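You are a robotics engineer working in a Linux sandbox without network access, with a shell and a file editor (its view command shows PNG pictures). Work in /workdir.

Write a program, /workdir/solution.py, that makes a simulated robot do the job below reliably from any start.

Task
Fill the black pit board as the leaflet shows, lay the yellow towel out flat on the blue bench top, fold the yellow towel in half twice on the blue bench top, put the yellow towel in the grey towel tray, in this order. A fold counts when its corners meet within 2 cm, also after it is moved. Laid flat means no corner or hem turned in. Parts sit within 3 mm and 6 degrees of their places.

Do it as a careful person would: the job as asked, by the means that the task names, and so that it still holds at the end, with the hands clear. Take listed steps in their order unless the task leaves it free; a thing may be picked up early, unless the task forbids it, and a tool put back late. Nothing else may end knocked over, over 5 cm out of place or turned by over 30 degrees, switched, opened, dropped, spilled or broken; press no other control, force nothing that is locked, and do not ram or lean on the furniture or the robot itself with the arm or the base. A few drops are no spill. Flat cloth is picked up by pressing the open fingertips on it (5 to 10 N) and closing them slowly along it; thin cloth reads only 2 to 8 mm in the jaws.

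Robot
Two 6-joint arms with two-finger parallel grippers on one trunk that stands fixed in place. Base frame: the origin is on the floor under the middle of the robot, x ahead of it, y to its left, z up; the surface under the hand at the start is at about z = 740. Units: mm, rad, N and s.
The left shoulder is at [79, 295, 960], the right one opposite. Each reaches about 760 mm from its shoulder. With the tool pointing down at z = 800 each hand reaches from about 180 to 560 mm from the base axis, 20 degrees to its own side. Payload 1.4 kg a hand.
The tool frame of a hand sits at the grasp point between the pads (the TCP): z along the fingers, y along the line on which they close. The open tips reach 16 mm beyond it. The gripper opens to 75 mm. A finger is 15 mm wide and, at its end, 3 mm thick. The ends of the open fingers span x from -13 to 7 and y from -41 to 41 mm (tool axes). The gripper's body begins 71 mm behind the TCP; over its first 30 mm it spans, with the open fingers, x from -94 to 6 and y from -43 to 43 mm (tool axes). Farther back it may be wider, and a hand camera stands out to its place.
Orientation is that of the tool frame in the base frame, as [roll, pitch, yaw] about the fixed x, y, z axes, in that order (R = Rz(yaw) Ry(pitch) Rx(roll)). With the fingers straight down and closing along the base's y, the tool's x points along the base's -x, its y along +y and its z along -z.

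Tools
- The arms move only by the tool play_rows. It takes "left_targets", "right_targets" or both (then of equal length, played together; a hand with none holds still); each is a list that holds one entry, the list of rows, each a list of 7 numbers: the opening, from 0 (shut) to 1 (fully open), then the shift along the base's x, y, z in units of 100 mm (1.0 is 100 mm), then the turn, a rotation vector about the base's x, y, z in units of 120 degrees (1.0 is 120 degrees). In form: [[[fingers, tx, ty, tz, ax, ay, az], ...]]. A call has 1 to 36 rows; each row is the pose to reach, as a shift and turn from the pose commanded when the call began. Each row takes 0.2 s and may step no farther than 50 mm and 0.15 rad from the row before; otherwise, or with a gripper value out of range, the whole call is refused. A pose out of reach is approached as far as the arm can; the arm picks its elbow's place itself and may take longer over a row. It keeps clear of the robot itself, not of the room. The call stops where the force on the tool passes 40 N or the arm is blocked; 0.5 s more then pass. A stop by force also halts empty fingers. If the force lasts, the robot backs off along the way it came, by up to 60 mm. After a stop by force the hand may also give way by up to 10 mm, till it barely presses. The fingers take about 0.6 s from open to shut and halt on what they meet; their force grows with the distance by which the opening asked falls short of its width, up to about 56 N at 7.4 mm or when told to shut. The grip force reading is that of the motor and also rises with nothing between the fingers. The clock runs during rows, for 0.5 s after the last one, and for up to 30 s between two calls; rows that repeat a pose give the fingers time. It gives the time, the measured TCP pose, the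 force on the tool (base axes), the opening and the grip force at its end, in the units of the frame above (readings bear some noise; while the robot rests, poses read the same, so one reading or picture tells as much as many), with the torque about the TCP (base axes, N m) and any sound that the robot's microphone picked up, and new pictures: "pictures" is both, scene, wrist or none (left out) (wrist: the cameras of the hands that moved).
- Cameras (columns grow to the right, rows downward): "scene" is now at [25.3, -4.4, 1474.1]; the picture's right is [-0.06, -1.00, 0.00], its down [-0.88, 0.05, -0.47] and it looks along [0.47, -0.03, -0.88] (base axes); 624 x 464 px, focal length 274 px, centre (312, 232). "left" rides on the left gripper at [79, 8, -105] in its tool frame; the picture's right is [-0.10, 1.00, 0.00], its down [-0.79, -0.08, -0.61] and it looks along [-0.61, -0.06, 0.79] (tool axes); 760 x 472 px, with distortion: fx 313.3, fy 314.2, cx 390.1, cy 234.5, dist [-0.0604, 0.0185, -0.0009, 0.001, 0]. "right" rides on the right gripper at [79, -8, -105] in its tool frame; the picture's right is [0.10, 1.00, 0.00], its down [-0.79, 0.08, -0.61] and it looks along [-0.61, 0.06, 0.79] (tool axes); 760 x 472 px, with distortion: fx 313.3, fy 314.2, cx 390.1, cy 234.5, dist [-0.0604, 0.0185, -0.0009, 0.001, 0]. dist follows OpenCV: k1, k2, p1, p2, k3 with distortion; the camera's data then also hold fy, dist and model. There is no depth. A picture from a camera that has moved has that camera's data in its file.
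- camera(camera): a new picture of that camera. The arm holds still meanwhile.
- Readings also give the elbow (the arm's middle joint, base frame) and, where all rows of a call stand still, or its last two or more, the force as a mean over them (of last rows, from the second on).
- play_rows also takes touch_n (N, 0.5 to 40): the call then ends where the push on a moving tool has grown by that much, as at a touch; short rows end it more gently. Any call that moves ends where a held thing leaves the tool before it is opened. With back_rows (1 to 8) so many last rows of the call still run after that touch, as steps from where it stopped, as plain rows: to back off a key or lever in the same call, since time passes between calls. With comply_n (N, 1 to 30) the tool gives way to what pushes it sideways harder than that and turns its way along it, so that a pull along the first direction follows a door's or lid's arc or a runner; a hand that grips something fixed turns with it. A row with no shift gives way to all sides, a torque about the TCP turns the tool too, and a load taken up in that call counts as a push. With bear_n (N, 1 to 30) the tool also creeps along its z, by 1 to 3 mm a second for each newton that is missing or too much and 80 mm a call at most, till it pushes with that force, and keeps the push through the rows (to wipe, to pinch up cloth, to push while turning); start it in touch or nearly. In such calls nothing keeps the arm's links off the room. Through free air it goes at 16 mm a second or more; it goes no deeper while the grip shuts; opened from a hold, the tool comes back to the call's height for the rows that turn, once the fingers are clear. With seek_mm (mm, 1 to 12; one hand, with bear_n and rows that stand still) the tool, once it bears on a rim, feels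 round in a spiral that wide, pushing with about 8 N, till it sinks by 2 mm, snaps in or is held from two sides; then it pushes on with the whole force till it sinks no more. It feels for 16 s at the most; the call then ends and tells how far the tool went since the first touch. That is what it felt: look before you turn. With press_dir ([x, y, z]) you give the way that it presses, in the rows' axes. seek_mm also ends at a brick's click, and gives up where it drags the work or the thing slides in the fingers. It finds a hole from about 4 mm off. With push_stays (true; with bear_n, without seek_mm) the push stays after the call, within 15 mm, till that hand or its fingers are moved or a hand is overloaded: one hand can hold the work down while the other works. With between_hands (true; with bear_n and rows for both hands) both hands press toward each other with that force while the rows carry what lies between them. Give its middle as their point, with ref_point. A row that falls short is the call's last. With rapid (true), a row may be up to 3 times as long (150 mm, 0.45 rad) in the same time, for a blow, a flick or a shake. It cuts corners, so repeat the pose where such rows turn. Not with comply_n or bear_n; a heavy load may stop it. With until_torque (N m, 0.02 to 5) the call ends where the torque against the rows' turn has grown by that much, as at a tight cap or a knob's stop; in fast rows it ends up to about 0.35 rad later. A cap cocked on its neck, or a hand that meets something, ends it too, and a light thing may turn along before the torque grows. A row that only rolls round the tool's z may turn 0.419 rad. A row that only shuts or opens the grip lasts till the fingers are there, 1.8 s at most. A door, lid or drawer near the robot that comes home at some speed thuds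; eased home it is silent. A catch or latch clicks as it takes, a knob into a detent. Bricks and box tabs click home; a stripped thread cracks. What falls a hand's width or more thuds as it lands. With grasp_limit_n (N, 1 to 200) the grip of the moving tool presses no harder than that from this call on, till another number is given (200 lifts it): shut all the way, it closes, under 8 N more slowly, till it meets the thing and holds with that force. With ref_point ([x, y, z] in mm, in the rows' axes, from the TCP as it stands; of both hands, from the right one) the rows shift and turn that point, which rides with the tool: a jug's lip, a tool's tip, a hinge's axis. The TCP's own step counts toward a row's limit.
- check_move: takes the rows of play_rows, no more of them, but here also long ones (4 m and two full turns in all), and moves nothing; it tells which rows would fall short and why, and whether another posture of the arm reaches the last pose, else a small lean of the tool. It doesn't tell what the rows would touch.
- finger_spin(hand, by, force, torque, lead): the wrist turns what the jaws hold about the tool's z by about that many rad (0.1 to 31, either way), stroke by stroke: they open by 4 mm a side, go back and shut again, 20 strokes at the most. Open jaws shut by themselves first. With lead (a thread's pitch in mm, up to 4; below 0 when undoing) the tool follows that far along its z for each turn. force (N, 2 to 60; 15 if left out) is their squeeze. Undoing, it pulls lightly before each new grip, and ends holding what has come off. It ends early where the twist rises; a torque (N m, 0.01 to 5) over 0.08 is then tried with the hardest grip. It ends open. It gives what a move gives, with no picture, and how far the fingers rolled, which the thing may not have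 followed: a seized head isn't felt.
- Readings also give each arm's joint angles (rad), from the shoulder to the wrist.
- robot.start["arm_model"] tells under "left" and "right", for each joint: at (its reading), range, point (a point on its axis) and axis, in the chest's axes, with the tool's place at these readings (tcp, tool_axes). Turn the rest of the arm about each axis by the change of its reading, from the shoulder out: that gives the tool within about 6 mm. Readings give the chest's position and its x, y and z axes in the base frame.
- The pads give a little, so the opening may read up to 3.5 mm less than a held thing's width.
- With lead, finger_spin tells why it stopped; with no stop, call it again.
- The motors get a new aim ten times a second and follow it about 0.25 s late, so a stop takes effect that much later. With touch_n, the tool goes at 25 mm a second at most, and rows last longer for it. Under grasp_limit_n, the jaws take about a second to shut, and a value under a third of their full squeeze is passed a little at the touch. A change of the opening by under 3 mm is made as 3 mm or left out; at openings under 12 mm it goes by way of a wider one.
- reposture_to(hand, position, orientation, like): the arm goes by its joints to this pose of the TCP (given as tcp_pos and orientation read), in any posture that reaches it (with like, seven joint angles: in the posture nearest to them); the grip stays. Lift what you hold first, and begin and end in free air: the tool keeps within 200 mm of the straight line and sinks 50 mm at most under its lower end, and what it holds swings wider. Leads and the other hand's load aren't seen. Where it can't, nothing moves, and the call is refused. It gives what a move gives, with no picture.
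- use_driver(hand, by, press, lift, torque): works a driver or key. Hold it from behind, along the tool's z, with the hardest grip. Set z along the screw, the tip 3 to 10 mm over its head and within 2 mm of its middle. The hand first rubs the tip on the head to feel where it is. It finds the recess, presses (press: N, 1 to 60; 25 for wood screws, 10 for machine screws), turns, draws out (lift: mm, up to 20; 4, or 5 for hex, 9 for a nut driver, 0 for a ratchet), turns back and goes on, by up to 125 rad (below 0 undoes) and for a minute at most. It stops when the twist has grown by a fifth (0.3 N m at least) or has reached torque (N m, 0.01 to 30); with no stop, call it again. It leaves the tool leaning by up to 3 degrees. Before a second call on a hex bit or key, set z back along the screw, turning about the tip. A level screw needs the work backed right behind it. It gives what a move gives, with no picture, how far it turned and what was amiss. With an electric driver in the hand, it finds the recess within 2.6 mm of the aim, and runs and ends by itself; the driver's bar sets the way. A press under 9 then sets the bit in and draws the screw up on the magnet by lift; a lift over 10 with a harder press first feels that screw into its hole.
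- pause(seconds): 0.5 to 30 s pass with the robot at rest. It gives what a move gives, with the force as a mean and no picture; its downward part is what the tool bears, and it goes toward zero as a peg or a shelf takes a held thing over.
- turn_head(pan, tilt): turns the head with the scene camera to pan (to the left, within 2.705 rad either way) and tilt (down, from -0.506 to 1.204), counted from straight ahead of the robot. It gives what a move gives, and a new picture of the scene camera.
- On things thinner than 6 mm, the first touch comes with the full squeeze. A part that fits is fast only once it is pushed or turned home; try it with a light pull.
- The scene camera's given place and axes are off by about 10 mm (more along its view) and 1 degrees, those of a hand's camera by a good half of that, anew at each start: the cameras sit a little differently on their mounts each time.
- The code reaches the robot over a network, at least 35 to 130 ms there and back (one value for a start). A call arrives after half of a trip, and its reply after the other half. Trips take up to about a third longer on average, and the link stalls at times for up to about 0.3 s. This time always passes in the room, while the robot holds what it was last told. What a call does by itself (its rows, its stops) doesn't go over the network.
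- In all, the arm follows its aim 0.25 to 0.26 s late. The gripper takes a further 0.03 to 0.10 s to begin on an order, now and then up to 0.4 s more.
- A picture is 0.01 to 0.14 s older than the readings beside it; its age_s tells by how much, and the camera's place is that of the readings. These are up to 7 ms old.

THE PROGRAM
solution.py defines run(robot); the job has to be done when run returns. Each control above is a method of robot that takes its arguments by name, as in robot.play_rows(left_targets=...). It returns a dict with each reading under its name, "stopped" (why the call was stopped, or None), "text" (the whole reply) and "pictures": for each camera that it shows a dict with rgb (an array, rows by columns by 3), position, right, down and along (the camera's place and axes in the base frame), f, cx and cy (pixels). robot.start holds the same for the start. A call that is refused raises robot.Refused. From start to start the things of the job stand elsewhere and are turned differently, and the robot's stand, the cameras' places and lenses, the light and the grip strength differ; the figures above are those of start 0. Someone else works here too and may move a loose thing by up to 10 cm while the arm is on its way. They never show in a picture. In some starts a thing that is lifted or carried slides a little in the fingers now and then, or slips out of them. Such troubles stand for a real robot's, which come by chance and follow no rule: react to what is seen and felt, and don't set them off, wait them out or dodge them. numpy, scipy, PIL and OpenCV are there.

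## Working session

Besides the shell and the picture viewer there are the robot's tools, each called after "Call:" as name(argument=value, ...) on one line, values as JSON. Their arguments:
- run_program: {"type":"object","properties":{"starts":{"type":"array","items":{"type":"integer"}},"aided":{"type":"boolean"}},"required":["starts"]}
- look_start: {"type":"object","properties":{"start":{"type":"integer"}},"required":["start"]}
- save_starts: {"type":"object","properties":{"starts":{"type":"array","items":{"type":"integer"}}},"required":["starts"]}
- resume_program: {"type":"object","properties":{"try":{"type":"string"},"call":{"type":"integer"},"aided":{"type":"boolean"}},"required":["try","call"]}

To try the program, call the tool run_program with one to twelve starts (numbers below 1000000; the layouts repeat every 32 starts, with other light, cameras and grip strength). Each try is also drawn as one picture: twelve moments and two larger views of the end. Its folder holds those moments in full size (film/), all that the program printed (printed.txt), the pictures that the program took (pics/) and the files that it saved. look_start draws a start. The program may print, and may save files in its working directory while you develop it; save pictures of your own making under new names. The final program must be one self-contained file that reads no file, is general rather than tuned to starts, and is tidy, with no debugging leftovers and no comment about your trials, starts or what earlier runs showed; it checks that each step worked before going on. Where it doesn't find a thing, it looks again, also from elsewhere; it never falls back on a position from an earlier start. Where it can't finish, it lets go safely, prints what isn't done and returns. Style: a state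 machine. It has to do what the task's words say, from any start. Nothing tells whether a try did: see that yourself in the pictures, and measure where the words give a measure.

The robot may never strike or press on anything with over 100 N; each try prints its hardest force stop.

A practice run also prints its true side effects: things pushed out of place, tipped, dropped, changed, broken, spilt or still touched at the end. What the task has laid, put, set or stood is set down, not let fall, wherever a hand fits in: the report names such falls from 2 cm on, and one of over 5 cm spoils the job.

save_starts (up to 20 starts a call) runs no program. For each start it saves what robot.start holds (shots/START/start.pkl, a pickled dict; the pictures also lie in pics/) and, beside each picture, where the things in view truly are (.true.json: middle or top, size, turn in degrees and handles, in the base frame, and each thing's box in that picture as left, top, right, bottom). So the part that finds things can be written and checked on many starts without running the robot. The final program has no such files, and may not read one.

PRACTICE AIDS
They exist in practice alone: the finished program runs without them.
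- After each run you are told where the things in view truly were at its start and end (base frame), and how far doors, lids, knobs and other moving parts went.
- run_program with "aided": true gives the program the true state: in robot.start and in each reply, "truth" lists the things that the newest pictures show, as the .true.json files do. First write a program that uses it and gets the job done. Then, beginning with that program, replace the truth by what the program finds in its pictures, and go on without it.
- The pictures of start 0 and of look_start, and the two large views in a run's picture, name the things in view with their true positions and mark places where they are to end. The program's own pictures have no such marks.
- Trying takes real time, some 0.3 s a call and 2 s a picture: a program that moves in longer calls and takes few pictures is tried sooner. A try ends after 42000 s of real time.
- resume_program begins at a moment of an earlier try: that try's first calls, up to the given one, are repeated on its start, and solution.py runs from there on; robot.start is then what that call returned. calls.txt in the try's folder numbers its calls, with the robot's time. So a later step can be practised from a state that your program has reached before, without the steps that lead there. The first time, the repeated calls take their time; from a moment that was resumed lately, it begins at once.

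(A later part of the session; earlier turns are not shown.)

```bash
cd /workdir; cat src/50_arms.py src/60_moving.py
```

```text
# ---------------------------------------------------------------- the arms and their motion

FULL_OPENING = 75.0
JOINT_WEIGHTS = np.array([3.0, 3.0, 2.5, 1.5, 1.0, 0.8])


def finger_points():
    """Points on the left finger's skin, with its pad at y = 0."""
    points = []
    for z in (16, 10, 3, -5, -14, -24, -35, -46, -58, -70):
        edge, thin = (np.interp(-z, (-16, 2.4, 27, 55), v) for v in ((-5.5, -21, -43, -58), (2, 4.2, 10, 20)))
        thick = np.interp(-z, (-16, 12, 48), (3, 7, 22))
        shares = np.linspace(0, 1, 2 + int((8 - edge) / 14))
        points += [[edge + s * (8 - edge), thin + s * (thick - thin), z, 0] for s in shares]
        points += [[edge, 0, z, 0], [8, 0, z, 0]]
    return np.array(points, float)


FINGER_BALLS = finger_points()
HAND_BALLS = np.array(
    [[x, y, -87, 21] for x in (-78, -44, -10) for y in (-27, 0, 27)]
    + [[-44, 0, -125, 47], [-44, 0, -166, 50], [25, 0, -115, 16], [55, 0, -115, 16], [87, 0, -115, 22]],
    float,
)


def hand_balls(width):
    finger = FINGER_BALLS + [0, width / 2, 0, 0]
    return np.vstack([finger, finger * [1, -1, 1, 1], HAND_BALLS])


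def placed(T, balls):
    """Balls, given as rows of x, y, z and radius, moved by T."""
    return np.c_[apply(T, balls[:, :3]), balls[:, 3]]


def gap(balls, things, most=80.0):
    """The least distance between some balls and (solids, pose) pairs."""
    for solids, T in things:
        local = (balls[:, :3] - T[:3, 3]) @ T[:3, :3]
        low, high = (local - balls[:, 3:]).min(0), (local + balls[:, 3:]).max(0)
        for solid in solids:
            if np.maximum(low - solid.high, solid.low - high).max() < most:
                outside = (local @ solid.planes[:, :3].T + solid.planes[:, 3]).max(1)
                most = min(most, (outside - balls[:, 3]).min())
    return most


def gap_between(balls, others):
    return (cdist(balls[:, :3], others[:, :3]) - balls[:, 3:] - others[:, 3]).min()


def between(A, B, share):
    turn = rotm(share * rotvec(B[:3, :3] @ A[:3, :3].T))
    return pose(A[:3, 3] + share * (B[:3, 3] - A[:3, 3]), turn @ A[:3, :3])


def strides(A, B):
    """How many rows at full speed lie between two poses."""
    d = offset(A, B)
    return max(norm(d[:3]) / 45, norm(d[3:]) / 0.135)


def line(A, B, steps=8):
    return [between(A, B, share) for share in np.linspace(0, 1, steps + 1)[1:]]


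class Arm:
    """What an arm reads and was told, how its true pose differs from that, and what it holds."""

    def __init__(self, hand, reply):
        self.hand = hand
        self.offsets, self.sag, self.shift = np.zeros(6), np.full(3, rad(0.3)), np.zeros(3)
        self.mount = CAMERA_MOUNT[hand]
        self.opening, self.held, self.hold = FULL_OPENING, None, None
        self.note(reply)
        self.aim = self.read

    def note(self, reply):
        turn = Rotation.from_euler("xyz", reply[self.hand + "_orientation"]).as_matrix()
        self.read = pose(reply[self.hand + "_tcp_pos"], turn)
        self.angles = angles_for(self.hand, self.read)
        self.width = reply[self.hand + "_gripper_width"]
        self.force = np.array(reply[self.hand + "_ft_force"])

    def slack(self, angles):
        """How far the true joint angles lie from the ones that are read."""
        return self.offsets + np.r_[0, self.sag * weight_torques(angles), 0, 0]

    def true(self, read):
        angles = angles_for(self.hand, read)
        return shifted(frames(self.hand, angles + self.slack(angles))[-1], self.shift)

    def angles_at(self, T):
        """The joint angles that are read at a true pose."""
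        angles = angles_for(self.hand, shifted(T, -self.shift))
        return angles - self.slack(angles - self.slack(angles))

    def reading_at(self, T):
        return frames(self.hand, self.angles_at(T))[-1]

    @property
    def T(self):
        return self.true(self.read)

    def leeway(self, T):
        """How far the joints are from their limits at a true pose (rad)."""
        angles = self.angles_at(T)
        return min((angles - LOWEST).min(), (HIGHEST - angles).min())

    def distance(self, T):
        """How far the joints have to turn to get to a pose."""
        return norm((self.angles_at(T) - self.angles) * JOINT_WEIGHTS)

    def balls(self, T, width=None, loaded=True):
        """Balls that cover the arm, and what it holds, at a true pose."""
        parts = [hand_balls(max(self.width, self.opening) if width is None else width)]
        if loaded and self.held is not None:
            parts.append(placed(self.hold, self.held.balls))
        base, elbow, wrist = (F[:3, 3] for F in frames(self.hand, angles_for(self.hand, T))[:3])
        links = [[*(elbow + s * (wrist - elbow)), 55] for s in (0, 0.25, 0.5, 0.75, 1)] + [[*(base + elbow) / 2, 55]]
        return np.vstack([placed(T, np.vstack(parts)), links])


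class Rig:
    """Plays paths of true tool poses on the robot and takes its pictures."""

    def __init__(self, robot):
        self.robot = robot
        self.arms = {hand: Arm(hand, robot.start) for hand in SIDE}
        self.head_error = np.eye(4)

    def call(self, control, **arguments):
        try:
            reply = getattr(self.robot, control)(**arguments)
        except self.robot.Refused as refusal:
            raise Trouble(f"the robot refused a move: {refusal}")
        for arm in self.arms.values():
            if arm.hand + "_tcp_pos" in reply:
                arm.note(reply)
        return reply

    def play(self, paths, speed=1.0, rest=0, trust=0.0, **options):
        """Follow paths of equal length in step; tells why the robot stopped short, if it did.

        With trust 1 the rows count from where the arms were read, which takes out their lag.
        """
        nodes = {}
        if any(arm.leeway(T) < -0.15 for arm in paths for T in paths[arm]):
            raise Trouble("a pose is out of reach")
        for arm, path in paths.items():
            arm.aim = between(arm.aim, arm.read, trust)
            nodes[arm] = [arm.aim] + [arm.reading_at(T) for T in path]
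        lengths = np.max([[strides(A, B) for A, B in zip(n, n[1:])] for n in nodes.values()], axis=0)
        run = np.r_[0, np.cumsum(lengths + 1e-6)]
        count = max(1, math.ceil(run[-1] / speed - 0.01))
        marks = np.linspace(0, 1, count + 1)[1:]
        if count > 2:
            marks = np.cumsum(np.r_[0.5, np.ones(count - 1), 0.5]) / count
        places = np.interp(np.r_[marks, np.ones(rest)] * run[-1], run, np.arange(len(run)))
        rows = {arm: [pose_along(n, place) for place in places] for arm, n in nodes.items()}
        for first in range(0, len(places), 36):
            stopped = self.send({arm: r[first : first + 36] for arm, r in rows.items()}, **options)
            if stopped:
                return stopped
        return None

    def send(self, rows, openings=None, **options):
        for arm, poses in rows.items():
            widths = openings[arm] if openings else [arm.opening] * len(poses)
            options[arm.hand + "_targets"] = [[as_row(arm.aim, T, w) for T, w in zip(poses, widths)]]
        stopped = self.call("play_rows", pictures="none", **options)["stopped"]
        for arm, poses in rows.items():
            arm.aim = arm.read if stopped else poses[-1]
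        return stopped

    def straight(self, goals, speed=1.0, **options):
        return self.play({arm: line(arm.true(arm.aim), T) for arm, T in goals.items()}, speed, **options)

    def settle(self, goals, within=1.0, tries=3, speed=0.5):
        """Go straight to nearby poses and correct the lag of the soft joints."""
        for _ in range(tries):
            if all(norm(offset(arm.T, T) * [1, 1, 1, 60, 60, 60]) < within for arm, T in goals.items()):
                return
            if self.play({arm: line(arm.T, T) for arm, T in goals.items()}, speed, trust=1.0):
                raise Trouble("the arm met something")

    def grip(self, openings, rows=1, **options):
        """Set the jaws, in so many even steps."""
        steps = {arm: np.linspace(arm.opening, width, rows + 1)[1:] for arm, width in openings.items()}
        for arm, width in openings.items():
            arm.opening = width
        return self.send({arm: [arm.aim] * rows for arm in openings}, steps, **options)

    def press(self, arms, force, rows, **options):
        """Creep down till the hands bear with a force; the aims are unknown until they lift again."""
        return self.send({arm: [arm.aim] * rows for arm in arms}, bear_n=force, press_dir=[0, 0, -1], **options)

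    def ease_off(self, arm):
        """Take the load off a hand that presses, till it begins to rise."""
        height = arm.T[2, 3]
        for _ in range(6):
            if arm.T[2, 3] < height + 1:
                self.send({arm: [shifted(arm.aim, UP * 8)]})
        arm.aim = arm.read

    def lift(self, arms, height):
        """Raise hands that press on something, and take the aims from where they come to rest."""
        stopped = self.play({arm: [shifted(arm.true(arm.aim), UP * height)] for arm in arms}, 0.4)
        for arm in arms:
            arm.aim = arm.read
        return stopped

    def hand_view(self, arm):
        picture = self.call("camera", camera=arm.hand)["pictures"][arm.hand]
        return View(picture, arm.T @ arm.mount, gripper(arm.T, arm.width))

    def head_view(self):
        picture = self.call("camera", camera="scene")["pictures"]["scene"]
        axes = Rotation.from_matrix(np.array([picture["right"], picture["down"], picture["along"]]).T).as_matrix()
        return View(picture, pose(picture["position"], axes) @ self.head_error)


def pose_along(nodes, place):
    k = min(int(place), len(nodes) - 2)
    return between(nodes[k], nodes[k + 1], place - k)


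def as_row(start, T, width):
    turn = rotvec(T[:3, :3] @ start[:3, :3].T) / rad(120)
    return [float(v) for v in (min(1, max(0, width / FULL_OPENING)), *(T[:3, 3] - start[:3, 3]) / 100, *turn)]


def sweep(hand, A, B, steps=None):
    """The poses on the way from A to B when all joints turn evenly."""
    a, b = angles_for(hand, A), angles_for(hand, B)
    steps = steps or max(2, math.ceil(abs(b - a) @ [16, 16, 12, 7, 5, 4]))
    return [frames(hand, a + share * (b - a))[-1] for share in np.linspace(0, 1, steps + 1)[1:]]


def parked(hand):
    """A pose in which the arm hides nothing of the bench from the head."""
    return tool([280, 300 * SIDE[hand], 1300], 0, rad(90))
# ---------------------------------------------------------------- getting about without touching

SIGHT_LINE = unit([-0.33, 0.0, 0.94])


def strain(arm, T):
    """How awkward a pose is for the arm; infinite where it cannot be held."""
    leeway, elbow = arm.leeway(T), arm.angles_at(T)[2]
    return math.inf if leeway < 0.04 or elbow < 0.6 else max(0, 0.3 - leeway) * 5 + max(0, 1.1 - elbow) * 4


def crowding(clearance, least=3.0):
    return math.inf if clearance < least else max(0, 12 - clearance) / 4


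def least_costly(choices, surcharge):
    """The best of some (cost, ...) choices, or None; the surcharge is only reckoned for those that can win."""
    best = (math.inf,)
    for choice in sorted(choices, key=lambda choice: choice[0]):
        if choice[0] >= best[0]:
            break
        best = min(best, (choice[0] + surcharge(choice), *choice[1:]), key=lambda choice: choice[0])
    return best if best[0] < math.inf else None


def shortest_way(hand, poses, is_clear):
    """The poses along the shortest clear route from the first pose to the second, by way of the others."""
    angles = [angles_for(hand, T) * JOINT_WEIGHTS for T in poses]
    lengths, legs = cdist(angles, angles) + 0.05, {}
    while True:
        before = shortest_path(lengths, indices=0, return_predecessors=True)[1]
        if before[1] < 0:
            return None
        route = [1]
        while route[0] != 0:
            route.insert(0, before[route[0]])
        for leg in zip(route, route[1:]):
            if leg not in legs:
                legs[leg] = sweep(hand, poses[leg[0]], poses[leg[1]])
                if not all(is_clear(T) for T in legs[leg]):
                    lengths[leg] = 0
                    break
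        else:
            return [T for leg in zip(route, route[1:]) for T in legs[leg]]


def aside(hand):
    """Where an arm waits while the other works."""
    return tool([330, 290 if hand == "left" else -380, 1040], 0, rad(30))


class Mover:
    """Chooses poses and ways for the arms that keep clear of the scene and of each other."""

    def __init__(self, rig, scene):
        self.rig, self.scene, self.arms = rig, scene, rig.arms

    def other(self, arm):
        return self.arms[OTHER[arm.hand]]

    def room(self, arm, *but, other=True):
        """A function that gives the arm's clearance at a pose; with low, the fingers may be down at the bench."""
        things = self.scene.obstacles(arm.held, self.other(arm).held, *but)
        mate = self.other(arm).balls(self.other(arm).T) if other else None

        def clearance(T, width=None, low=False, loaded=True):
            balls = arm.balls(T, width, loaded)
            heights = (balls[:, 2] - balls[:, 3])[balls[:, 3] > (15 if low else -1)] - BENCH
            most = min(75.0, heights.min())
            if T[0, 3] < 350:
                most = gap(arm.balls(arm.reading_at(T), width, False), [(PLATFORM, pose())], most)
            return gap(balls, things, min(most, gap_between(balls, mate)) if other else most)

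        return clearance

    def way(self, arm, goal, margin, but=()):
        """The shortest clear way through a few raised poses; a tight start or end is left as fast as can be."""
        clearance, start = self.room(arm, *but), arm.true(arm.aim)
        ends = [(T, clearance(T)) for T in (start, goal)]
        vias = [shifted(T, [-0.2 * rise, 0, rise]) for T in (start, goal) for rise in (30, 70, 130, 210)]
        vias += [shifted(start, UP * 50), start @ pose([0, 0, -50])]
        halfway = sweep(arm.hand, start, goal, 2)[0]
        vias += [shifted(halfway, [dx, 0, rise]) for dx in (-70, 0, 70) for rise in (40, 110, 200)]
        vias += [aside(arm.hand), tool([380, 180 * SIDE[arm.hand], 1000], 0, rad(20))]
        poses = [start, goal] + [T for T in vias if arm.leeway(T) > 0.02]
        for grace in (0, 50):

            def is_clear(T):
                gone = [max(0, norm(offset(E, T) * [1, 1, 1, 100, 100, 100]) - grace) for E, _ in ends]
                return clearance(T) > min(margin, *(left - 1 - grace / 20 + d / 5 for (_, left), d in zip(ends, gone)))

            way = shortest_way(arm.hand, poses, is_clear)
            if way:
                return way
        raise Trouble("there is no clear way for the arm")

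    def travel(self, arm, goal, margin=25, but=(), rest=1):
        other = self.other(arm)
        if not other.held and gap_between(arm.balls(goal), other.balls(other.T)) < 60:
            self.step_aside(other)
        if self.rig.play({arm: self.way(arm, goal, margin, but)}, 0.75 if arm.held else 1.0, rest, trust=0.5):
            raise Trouble("the arm was stopped on its way")

    def step_aside(self, arm):
        if norm(arm.T[:3, 3] - aside(arm.hand)[:3, 3]) > 40:
            if self.rig.play({arm: self.way(arm, aside(arm.hand), 25)}, trust=0.5):
                raise Trouble("the arm was stopped on its way")

    def park(self):
        """Raise both arms out of the head's sight."""
        ways = {arm: self.way(arm, parked(hand), 25) for hand, arm in self.arms.items()}
        count = max(len(way) for way in ways.values())
        ways = {arm: [pose_along([arm.T] + way, s) for s in np.linspace(0, len(way), count + 1)[1:]] for arm, way in ways.items()}
        if self.rig.play(ways, trust=0.5):
            raise Trouble("the arms were stopped on their way up")

    def viewpoints(self, arm, target, distances, leans=(-20, 0, 15, 30, 45), margin=30):
        """Poses from which the hand's camera sees a point, the handiest first."""
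        clearance, choices = self.room(arm, other=False), []
        for k, distance in enumerate(distances):
            for lean, heading in itertools.product(leans, range(-160, 161, 20)):
                T = tool(target, rad(heading), rad(lean))
                T = shifted(T, -T[:3, :3] @ (arm.mount[:3, 3] + distance * SIGHT_LINE))
                angles = arm.angles_at(T)
                if angles[2] > 0.85 and arm.leeway(T) > 0.08:
                    choices.append((arm.distance(T) + abs(lean - 15) / 30 + abs(angles[5]) + k, T))
        for _, T in sorted(choices, key=lambda choice: choice[0]):
            eye = apply(T, arm.mount[:3, 3])
            blocked = first_hit(self.scene.things(), eye, unit(target - eye)[None])[0][0] < norm(target - eye) - 60
            if not blocked and clearance(T) > margin:
                yield T

    def look_at(self, arm, target, distances, **options):
        """A picture of a point from the hand's camera, or None where the arm cannot get a view."""
        for T in self.viewpoints(arm, target, distances, **options):
            self.travel(arm, T)
            return self.rig.hand_view(arm)
        return None

    def refit_board(self, view, spread=(6, 6, 5, 1.2, 1.2, 1.2), reach=30):
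        """The board's outline in a hand's picture, starting from where it was last seen."""
        board, view = self.scene.board, view.among(self.scene.things(self.scene.board, *self.scene.seated()))
        solids = board.solids + [moved(s, part.seat) for part in self.scene.seated() for s in part.solids]
        guesses = [board.T]
        if reach:
            tries = [board.T @ pose([0, 0, z], rz(rad(a))) for a, z in ((0, 0), (-4, 0), (4, 0), (0, 14), (0, -14))]
            guesses = [T for _, T in slide(view, solids, tries, reach, BENCH_BLUE)[:1]]
        fits = [Fit([view], solids, T, spread, board.T, (10, 6, 4, 3, 2), BENCH_BLUE) for T in guesses]
        return fits[0] if fits and fits[0].share > 0.6 and fits[0].count > 50 else None

    def find_board(self, first):
        """Find the board again from farther off; gives the view that shows it."""
        board = self.scene.board
        for arm, distances in ((first, (340, 400, 280)), (self.other(first), (400, 480, 560))):
            view = self.look_at(arm, board.middle(), distances, margin=50)
            fit = view and self.refit_board(view, (40, 40, 8, 2, 2, 10), 60)
            if view and not fit:
                fit = self.scene.find(view, board, board.spot()[0], least=0.5)
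            if fit:
                board.T = fit.T
                return view
        raise Trouble("the board is not to be seen")


# ---------------------------------------------------------------- calibration


def find_mount(rig, arm):
    """Where the hand's camera really sits, from the outline of the fingers in its picture."""
    view = rig.hand_view(arm)
    view.T, view.things = CAMERA_MOUNT[arm.hand], []
    solids = [moved(s, pose([0, side * arm.width / 2, 0])) for side in (1, -1) for s in FINGERS[side]] + PALM
    guesses = [pose(-view.T[:3, 2] * d) for d in range(-30, 36, 5)]
    guess = pose(slide(view, solids, guesses, 50, ANY_BACKDROP)[0][1][:3, 3])
    fit = Fit([view], solids, guess, [8, 8, 10, 0.3, 0.3, 0.3], pose(), (12, 8, 5, 3, 2), ANY_BACKDROP)
    if fit.share < 0.6:
        raise Trouble("the fingers are unclear in the hand's picture")
    arm.mount = inv(fit.T) @ view.T


def board_sightings(mover, arm, count=6):
    """See the board from poses that differ widely; (reading, board in the tool frame, weights) for each."""
    board = mover.scene.board
    poses = list(mover.viewpoints(arm, board.middle(), (290, 350, 420, 500, 580, 660), range(0, 76, 15), 60))
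    angles = np.array([angles_for(arm.hand, T) for T in poses]) * [1.5, 1.5, 1, 1, 1, 0.5]
    nearness = np.array([np.clip(1.5 - norm(T[:3, 3] - board.middle()) / 500, 0.2, 1) for T in poses])
    chosen = [0]
    while len(chosen) < min(count + 3, len(poses)):
        chosen.append((cdist(angles, angles[chosen]).min(1) * nearness).argmax())
    planned, spare, sightings = chosen[:count], chosen[count:], []
    while planned:
        k = min(planned, key=lambda k: arm.distance(poses[k]))
        planned.remove(k)
        mover.travel(arm, poses[k], margin=60, rest=2)
        fit = mover.refit_board(mover.rig.hand_view(arm), (40, 40, 40, 6, 6, 6), 90)
        if fit and fit.count > 100:
            weights = np.linalg.cholesky(inv(fit.cov / 4 + np.diag([0.3] * 3 + [0.001] * 3) ** 2)).T
            sightings.append((arm.read, inv(arm.T) @ fit.T, weights))
        elif spare:
            planned.append(spare.pop(0))
    if len(sightings) < 2:
        raise Trouble("the board was not seen well enough to calibrate the arm")
    return sightings


def calibrate(arm, sightings, board):
    """Find the joint offsets, the sag and the shift of an arm that make its sightings agree with the head's."""

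    def residuals(x):
        arm.offsets, arm.sag, arm.shift = rad(2.5) * x[:6], rad(0.3) + rad(0.12) * x[6:9], [12, 5, 4] * x[9:12]
        twist, misses = pose(R=rotm(rad(0.25) * x[12:])), [x]
        for read, relative, weights in sightings:
            miss = weights @ offset(arm.true(read) @ twist @ relative, board.T)
            misses.append(miss / (1 + miss @ miss / 60) ** 0.25)
        return np.concatenate(misses)

    x = least_squares(residuals, np.zeros(15), max_nfev=25).x
    misses = residuals(x)[len(x) :]
    if np.median(abs(misses)) > 3:
        raise Trouble(f"the sightings of the {arm.hand} hand do not agree")
    arm.mount = pose(R=rotm(rad(0.25) * x[12:])) @ arm.mount
    return misses
```

```bash
cd /workdir; cat src/70_parts.py
```

```text
# ---------------------------------------------------------------- handling the parts

PAD = np.array([-1.5, 0.0, 9.5])
PLAY = 12.0
SQUEEZE = 45
LEANS = range(-20, 41, 10)


Style = collections.namedtuple("Style", "lean skew roll grip", defaults=(0, 0, 0))
Style.__doc__ = "How to take a part: the hand's lean, turn off the part's axis and roll about it; which grip of a pen."


def holding(point, heading, lean, floor=-math.inf, roll=0.0, width=0.0):
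    """The tool pose with the pads at a point, or as near over it as the fingertips stay above a floor."""
    T = pose(point, rz(heading) @ rx(roll) @ ry(math.pi - lean)) @ pose(-PAD)
    lowest = apply(T, [[x, y * width / 2, 16.2] for x in (-5.5, 6.5) for y in (-1, 1)])[:, 2].min()
    return shifted(T, UP * max(0.0, floor - lowest))


def grasps(part, T, style):
    """Tool poses for taking a part that rests at T."""
    turn = part.spot(T)[1] + rad(style.skew)
    if isinstance(part, Pen):
        point = apply(T, [0, 0, part.grips[style.grip]])
        return [holding(point, turn, rad(style.lean), point[2] - part.width / 2 + 1.5, rad(style.roll), part.width)]
    headings = turn + np.radians(np.arange(90, 450, 60 if part.period < rad(90) else 20))
    return [holding(T[:3, 3], heading, rad(style.lean), T[2, 3] + part.flange + 2) for heading in headings]


def makeshift_styles(part):
    """All ways to take a part just to move it, and what each costs."""
    if isinstance(part, Pen):
        styles = itertools.product((-15, 0, 15, 30), (0, 180), (0, -12, 12, -22, 22, -32, 32), (0, 1))
    else:
        styles = itertools.product(range(-45, 46, 5), (0, -15, 15, 30))
    styles = [Style(*style) for style in styles]
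    return {s: abs(s.lean - 15) / 30 + abs(wrap(s.skew, 180)) / 15 + abs(s.roll) / 10 for s in styles}


def resting_hold(part, style):
    """A part's pose in the hand that has taken it off the bench."""
    T = part.at([0, 0], 0)
    return inv(grasps(part, T, style)[0]) @ T


def upright_hold(part, lean, side=1):
    """A part's pose in the hand that seats it. A pen is gripped across its clip's direction."""
    if isinstance(part, Pen):
        return inv(holding([0, 0, part.grips[1]], side * rad(90), rad(lean)))
    return resting_hold(part, Style(lean))


def hands_apart(part, giving, taking):
    """The gap between two hands that hold one part so."""
    return gap_between(*(placed(inv(hold), hand_balls(part.width + 2 * PLAY)) for hold in (giving, taking)))


def fitting_styles(part, leans):
    """The ways to take a part after which it can be seated with one of these leans, and what each costs."""
    if isinstance(part, Ring):
        return {Style(lean): cost for lean, cost in leans.items()}
    styles = {}
    for style in [Style(lean, skew) for lean in LEANS for skew in (0, 180)]:
        gaps = {lean: hands_apart(part, resting_hold(part, style), upright_hold(part, lean)) for lean in leans}
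        styles[style] = abs(style.lean - 15) / 20 + min(leans[lean] + crowding(gaps[lean]) for lean in leans)
    return styles


class Handler:
    """Takes the parts off the bench and seats them on the board."""

    def __init__(self, mover):
        self.mover, self.rig, self.scene, self.arms = mover, mover.rig, mover.scene, mover.arms

    def cheapest(self, arm, choices, clearance, width, rise):
        """The best of some (cost, tool pose, ...) choices that the arm can come down to from `rise` above."""

        def tightness(choice):
            return crowding(min(clearance(shifted(choice[1], UP * z), width, True, False) for z in (0, rise / 2, rise)))

        choices = [(c[0] + max(strain(arm, c[1]), strain(arm, shifted(c[1], UP * rise))), *c[1:]) for c in choices]
        return least_costly(choices, tightness)

    def seating(self, arm, part, hold):
        """The best (cost, tool pose, the part's pose on the board) for a part that is held so, or None."""
        board, choices = self.scene.board, []
        taken = [other.seat[:3, 3] for other in self.scene.seated()]
        for seat, turn in itertools.product(part.seats, range(0, 360, 15)):
            if all(norm(seat - other) > 10 for other in taken):
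                place = pose(seat, rz(rad(turn)))
                unlike = isinstance(part, Ring) and abs(wrap(rad(turn), part.period)) > 0.01
                far_first = 8 - norm(apply(board.T, seat) - shoulder(arm.hand)) / 100
                choices.append((0.8 * unlike + far_first, board.T @ place @ inv(hold), place))
        return self.cheapest(arm, choices, self.mover.room(arm, part, other=False), part.width + 9, part.depth + 22)

    def seating_leans(self, part):
        """The arm that is to seat a part, and what each lean of its hand costs there."""
        for arm in self.by_nearness(self.scene.board.middle()):
            seatings = {lean: self.seating(arm, part, upright_hold(part, lean)) for lean in LEANS}
            costs = {lean: best[0] + abs(lean - 15) / 20 for lean, best in seatings.items() if best}
            if costs:
                return arm, costs
        raise Trouble(f"the place of the {part.name} is out of reach")

    def by_nearness(self, point):
        return sorted(self.arms.values(), key=lambda arm: norm(point - shoulder(arm.hand)))

    def best_grasp(self, arm, part, styles, T=None):
        """The best (cost, tool pose, style) for taking a part, given what each style costs later, or None."""
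        choices = [
            (cost + arm.distance(G) / 6, G, style)
            for style, cost in styles.items()
            for G in grasps(part, part.T if T is None else T, style)
        ]
        for but in ((part,), (part, self.scene.heap)):
            best = self.cheapest(arm, choices, self.mover.room(arm, *but, other=False), part.width + PLAY, 40)
            if best:
                return best
        return None

    def recognise(self, view, part, close=False):
        """Update a resting part's pose from a hand's picture; tells whether it was seen."""
        fit = resting_fit(view.among(self.scene.things(part)), part, part.T, not close)
        if not close and (fit.share < 0.75 or fit.count < 30):
            other = self.scene.find(view, part, part.spot()[0], least=0.45)
            fit = other if other and other.share > fit.share else fit
        if fit.share < 0.4 or fit.count < 25:
            return False
        part.T = fit.T
        return True

    def confirm(self, part, first):
        """Get a close look at a resting part, with a certain arm if that can; tells whether it is there."""
        for arm, distances in ((first, (230, 280, 340)), (first, (400, 330, 460)), (self.mover.other(first), (300, 400))):
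            view = self.mover.look_at(arm, part.middle(), distances)
            if view and self.recognise(view, part):
                return True
        part.T = None
        return False

    def inspect(self, part, first):
        """Make sure where a part rests; if it is not where it was seen, the hands' cameras search the bench."""
        if part.T is not None and self.confirm(part, first):
            return
        middle = self.scene.bench.T[1, 3]
        spots = [np.array([x, middle + y, BENCH]) for x in (200, 520) for y in (420, 140, -140, -420)]
        for spot in sorted(spots, key=lambda spot: abs(spot[1] - first.T[1, 3]) + spot[0]):
            view = self.mover.look_at(self.by_nearness(spot)[0], spot, (380, 320, 460))
            fit = view and self.scene.find(view, part, least=0.45)
            if fit:
                part.T = fit.T
                if self.confirm(part, first):
                    return
        raise Trouble(f"the {part.name} is nowhere to be seen")

    def fetch(self, part):
        """Get a part into the hand that is to seat it; gives that arm."""
        seater, leans = self.seating_leans(part)
        picker = self.mover.other(seater) if isinstance(part, Pen) else seater
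        styles = fitting_styles(part, leans)
        self.inspect(part, picker)
        if not self.best_grasp(picker, part, styles):
            self.bring_nearer(part, picker, styles)
        self.pick(picker, part, styles)
        if picker is not seater:
            self.hand_over(picker, seater, leans)
        return seater

    def bring_nearer(self, part, picker, styles):
        """Move a part to where it can be taken in one of the styles."""
        anyhow = makeshift_styles(part)
        for arm in self.by_nearness(part.middle()):
            if self.best_grasp(arm, part, anyhow):
                self.pick(arm, part, anyhow)
                self.put_aside(arm, lambda T: self.best_grasp(picker, part, styles, T))
                return self.inspect(part, picker)
        raise Trouble(f"the {part.name} cannot be taken where it lies")

    def hover(self, arm, part, styles):
        """Get over a resting part and see that it is still there; gives the pose for taking it."""
        for _ in range(4):
            best = self.best_grasp(arm, part, styles)
            if not best:
                raise Trouble(f"the {part.name} cannot be taken where it lies")
            before = part.middle()
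            self.mover.travel(arm, shifted(best[1], UP * 40), margin=20)
            if not self.recognise(self.rig.hand_view(arm), part, close=True):
                self.inspect(part, arm)
            elif norm(part.middle() - before) < 14:
                return min(grasps(part, part.T, best[2]), key=lambda G: strides(G, best[1]))
        raise Trouble(f"the {part.name} does not keep still")

    def pick(self, arm, part, styles):
        """Take a part off the bench in one of the styles."""
        arm.opening = part.width + PLAY + 8
        grasp = self.hover(arm, part, styles)
        arm.opening = part.width + PLAY
        self.rig.settle({arm: shifted(grasp, UP * 22)}, tries=1)
        self.rig.settle({arm: shifted(grasp, UP * 6)}, tries=1, speed=0.3)
        self.rig.settle({arm: grasp}, within=1.5, tries=2, speed=0.2)
        self.take(arm, part)
        self.rig.straight({arm: shifted(arm.T, UP * 25)}, 0.3)
        self.check_hold(arm)

    def take(self, arm, part):
        """Shut the jaws on a part, which they set square between them."""
        self.rig.grip({arm: 0}, grasp_limit_n=SQUEEZE)
        hold = inv(arm.T) @ part.T
        axis = hold[:3, 2]
        hold = pose(hold[:3, 3], rotm(np.cross(axis, unit(axis * [1, 0, 1]))) @ hold[:3, :3])
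        gripped = apply(hold, [0, 0, (PAD - hold[:3, 3]) @ hold[:3, 2]])
        arm.held, arm.hold = part, shifted(hold, [0, -gripped[1], 0])
        self.check_hold(arm)

    def check_hold(self, arm):
        part = arm.held
        part.T = arm.T @ arm.hold
        if not part.width - 5 < arm.width < part.width + 6.5:
            arm.held, part.T = None, part.at(*part.spot())
            raise Trouble(f"the {part.name} is not in the jaws")

    def refit_hold(self, arm, view, only_slips=False):
        """Measure how the part sits in the jaws. A pen that stands in them is seen end on: only slips show."""
        part, fits = arm.held, []
        view, pad = view.among(self.scene.things(part)), arm.T @ pose(PAD)
        solids = [moved(solid, pose(-PAD) @ arm.hold) for solid in part.solids]
        least = 0.5
        if only_slips:
            least = max(0.75, Fit([view], solids, pad, [0.2] * 6, reaches=(3, 2), behind=BENCH_BLUE).share + 0.3)
        for shift, tip in ((0, 0), (5, 0), (0, 8), (0, -8)) if least < 1 else ():
            T = pad @ pose([0, 0, shift], ry(rad(tip)))
            fits.append(Fit([view], solids, T, [3, 0.5, 3, 1, 5, 1], pad, (14, 8, 5, 3, 2), BENCH_BLUE))
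            if fits[-1].share > 0.8:
                break
        best = max(fits, key=lambda fit: fit.count, default=None)
        if best and best.share > least and best.count > 25:
            arm.hold = inv(arm.T) @ best.T @ pose(-PAD) @ arm.hold
        self.check_hold(arm)

    def meeting(self, giver, taker, leans):
        """The best (cost, giver's pose, taker's pose, taker's hold) for passing a pen on, low over the bench."""
        part, choices = giver.held, []
        backs = {giver: pose([0, 0, -50]), taker: pose([0, 0, -part.clear - 12])}
        holds = [(cost, upright_hold(part, lean, side)) for lean, cost in leans.items() for side in (1, -1)]
        holds = [(cost + crowding(hands_apart(part, giver.hold, hold), 1.0), hold) for cost, hold in holds]
        turns = Rotation.random(1500, random_state=0).as_matrix()
        turns = turns[turns[:, 2, 2] < 0.2]
        places = itertools.cycle(itertools.product((300, 370), (-120, -40, 40), (830, 870, 930, 1000)))
        for R, place in zip(turns, places):
            G = pose(place, R)
            own = strain(giver, G) + (place[2] - 830) / 60 + giver.distance(G) / 8
            for cost, hold in sorted(holds, key=lambda entry: entry[0])[:4] if own < 10 else ():
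                T = G @ giver.hold @ inv(hold)
                apart = strain(taker, T @ backs[taker]) + strain(giver, G @ backs[giver])
                choices.append((own + cost + max(strain(taker, T), apart), G, T, hold))
        rooms = {arm: self.mover.room(arm, other=False) for arm in (giver, taker)}

        def tightness(choice):
            G, T, wide = choice[1], choice[2], part.width + 2 * PLAY
            around = [rooms[a](P @ back, wide) for a, P in ((giver, G), (taker, T)) for back in (pose(), backs[a])]
            arms = gap_between(giver.balls(G, wide, False), taker.balls(T, wide))
            return crowding(min(around) - 12) + crowding(arms, 1.0)

        return least_costly(choices, tightness)

    def hand_over(self, giver, taker, leans):
        """Pass a pen to the other hand, which takes it from its upper end."""
        part = giver.held
        self.refit_hold(giver, self.rig.hand_view(giver))
        best = self.meeting(giver, taker, leans)
        if not best:
            raise Trouble(f"the hands cannot meet to pass the {part.name}")
        hold, taker.opening = best[3], part.width + 2 * PLAY
        self.mover.travel(giver, best[1], margin=20)
        self.refit_hold(giver, self.rig.hand_view(giver))
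        self.mover.travel(taker, part.T @ inv(hold) @ pose([0, 0, -part.clear - 12]), margin=20)
        for back in (part.clear - 25, 20, 0):
            self.check_hold(giver)
            view = self.rig.hand_view(taker).among(self.scene.things(part) + gripper(giver.T, giver.width))
            guess = slide(view, part.solids, [part.T], 30, BENCH_BLUE)[:1] or [(0, part.T)]
            fit = Fit([view], part.solids, guess[0][1], [4, 4, 4, 1.5, 1.5, 1.5], part.T, behind=BENCH_BLUE)
            part.T = fit.T if fit.share > 0.5 and fit.count > 25 else part.T
            self.rig.settle({taker: part.T @ inv(hold) @ pose([0, 0, -back])}, 1.5, 1 if back else 2, 0.3)
        self.take(taker, part)
        self.rig.grip({giver: part.width + 2 * PLAY}, grasp_limit_n=200)
        giver.held = None
        self.rig.straight({giver: giver.T @ pose([0, 0, -50])}, 0.5)
        self.check_hold(taker)
        self.mover.step_aside(giver)

    def lower(self, arm, goal):
        """Let the held part down in steps, as the soft joints lag; gives how far above the goal it stays."""
        for _ in range(8):
            height = arm.T[2, 3] - goal[2, 3]
            if height < 1.5 or arm.force[2] > 5:
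                break
            self.rig.settle({arm: shifted(goal, UP * max(height - 14, -1.5))}, tries=1, speed=0.2)
        return arm.T[2, 3] - goal[2, 3]

    def let_go(self, arm, rise):
        part, arm.held = arm.held, None
        self.rig.grip({arm: part.width + 9}, grasp_limit_n=200)
        self.rig.settle({arm: shifted(arm.T, UP * rise)}, within=10, tries=2)

    def put_aside(self, arm, suits=lambda T: True):
        """Set the part in the jaws down on a free spot of the bench; a pen as flat as the hand allows."""
        part, choices = arm.held, []
        low, high = self.scene.bounds()
        slants = (0, 20, 40, 60) if isinstance(part, Pen) else (0,)
        for x, y, turn, slant in itertools.product(range(250, 480, 45), range(-280, 281, 70), range(0, 360, 30), slants):
            if x > low[0] + part.radius + 15 and low[1] + 100 < y < high[1] - 100:
                T = part.at([x, y], rad(turn))
                if isinstance(part, Pen):
                    T = T @ pose(R=ry(rad(-slant)) @ rz(-bearing(arm.hold[2, :2])))
                choices.append((abs(x - 340) / 100 + abs(y) / 150 + slant / 2, T @ inv(arm.hold), T))
        clearance, things = self.mover.room(arm, other=False), self.scene.obstacles(part)

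        def tightness(choice):
            room = min(clearance(choice[1], part.width + 9, True, False), gap(placed(choice[2], part.balls), things) - 25)
            return crowding(room) if room < 3 or suits(choice[2]) else math.inf

        choices = [(c + max(strain(arm, G), strain(arm, shifted(G, UP * 40))), G, T) for c, G, T in choices]
        best = least_costly(choices, tightness)
        if not best:
            raise Trouble(f"there is no free spot for the {part.name}")
        self.mover.travel(arm, shifted(best[1], UP * 25), margin=20)
        self.lower(arm, best[1])
        part.T = part.at(*part.spot(best[2]))
        self.let_go(arm, 50)

    def sight_seat(self, arm):
        """Look at the board and at the part in the jaws, in one picture; tells whether the board was seen."""
        view = self.rig.hand_view(arm)
        self.check_hold(arm)
        fit = self.mover.refit_board(view, reach=0) or self.mover.refit_board(view, reach=50)
        if fit:
            self.scene.board.T = fit.T
        self.refit_hold(arm, view, isinstance(arm.held, Pen))
        return fit is not None

    def over_seat(self, arm, place, height):
        return self.scene.board.T @ shifted(place, UP * height) @ inv(arm.hold)

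    def approach_seat(self, arm):
        """Carry the part in the jaws to above its place, wherever the board is by then; gives that place."""
        part, board = arm.held, self.scene.board
        for _ in range(4):
            best = self.seating(arm, part, arm.hold)
            if not best:
                raise Trouble(f"the {part.name} cannot be seated as it is held")
            self.mover.travel(arm, self.over_seat(arm, best[2], part.depth + 40), margin=20)
            if not self.sight_seat(arm):
                self.mover.find_board(arm)
            elif norm(part.T[:2, 3] - (board.T @ best[2])[:2, 3]) < 20:
                return best[2]
        raise Trouble("the board does not keep still")

    def insert(self, arm, place, feel):
        """Line the part up over its place and let it down, feeling round if need be; tells whether it went home."""
        part = arm.held
        for height in (14, 9, 7, 7, 7):
            self.rig.settle({arm: self.over_seat(arm, place, part.depth + height)}, tries=1, speed=0.35)
            if not self.sight_seat(arm):
                return False
            miss = (inv(self.scene.board.T @ place) @ part.T)[:3, 3] - UP * part.depth
            if norm(miss[:2]) < 1.0 and miss[2] < 13:
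                break
        home = self.over_seat(arm, place, 0)
        if self.lower(arm, home) > 6 and feel:
            self.rig.press([arm], 6, 2, seek_mm=5)
            self.rig.ease_off(arm)
            self.lower(arm, home)
        self.check_hold(arm)
        return arm.T[2, 3] - home[2, 3] < 6

    def seat(self, arm):
        """Set the part in the jaws on its peg or into its tube, and let go."""
        part = arm.held
        for attempt in range(4):
            place = self.approach_seat(arm)
            if self.insert(arm, place, attempt > 0):
                part.seat = place
                return self.let_go(arm, part.clear)
            self.rig.lift([arm], part.depth + 20)
        raise Trouble(f"the {part.name} did not go home")

    def at_home(self, view, part):
        """How much of a seated part's outline shows where it should; None if too little of it is in sight."""
        view = view.among(self.scene.things(part))
        crisp = [solid for solid in part.solids if not solid.shiny]
        fit = Fit([view], crisp, part.T, [1, 1, 1, 2, 2, 20], reaches=(4, 3, 2), behind=BENCH_BLUE)
        return fit.share if len(fit.edges[0][3]) > 14 else None

    def astray(self, parts):
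        """Those of the parts, thought seated, that no view of the board shows in their places."""
        board, doubts = self.scene.board, {part: [] for part in parts}
        arm = self.by_nearness(board.middle())[0]
        self.mover.find_board(arm)
        seen_from = []
        for T in self.mover.viewpoints(arm, board.middle(), (260, 320, 380), margin=50):
            if doubts and len(seen_from) < 4 and all(strides(T, other) > 4 for other in seen_from):
                seen_from.append(T)
                self.mover.travel(arm, T)
                view = self.rig.hand_view(arm)
                fit = self.mover.refit_board(view)
                if fit:
                    board.T = fit.T
                    shares = {part: self.at_home(view, part) for part in doubts}
                    doubts = {part: doubts[part] + [s] * (s is not None) for part, s in shares.items() if (s or 0) < 0.4}
        return [part for part, shares in doubts.items() if len(shares) > 1]
```

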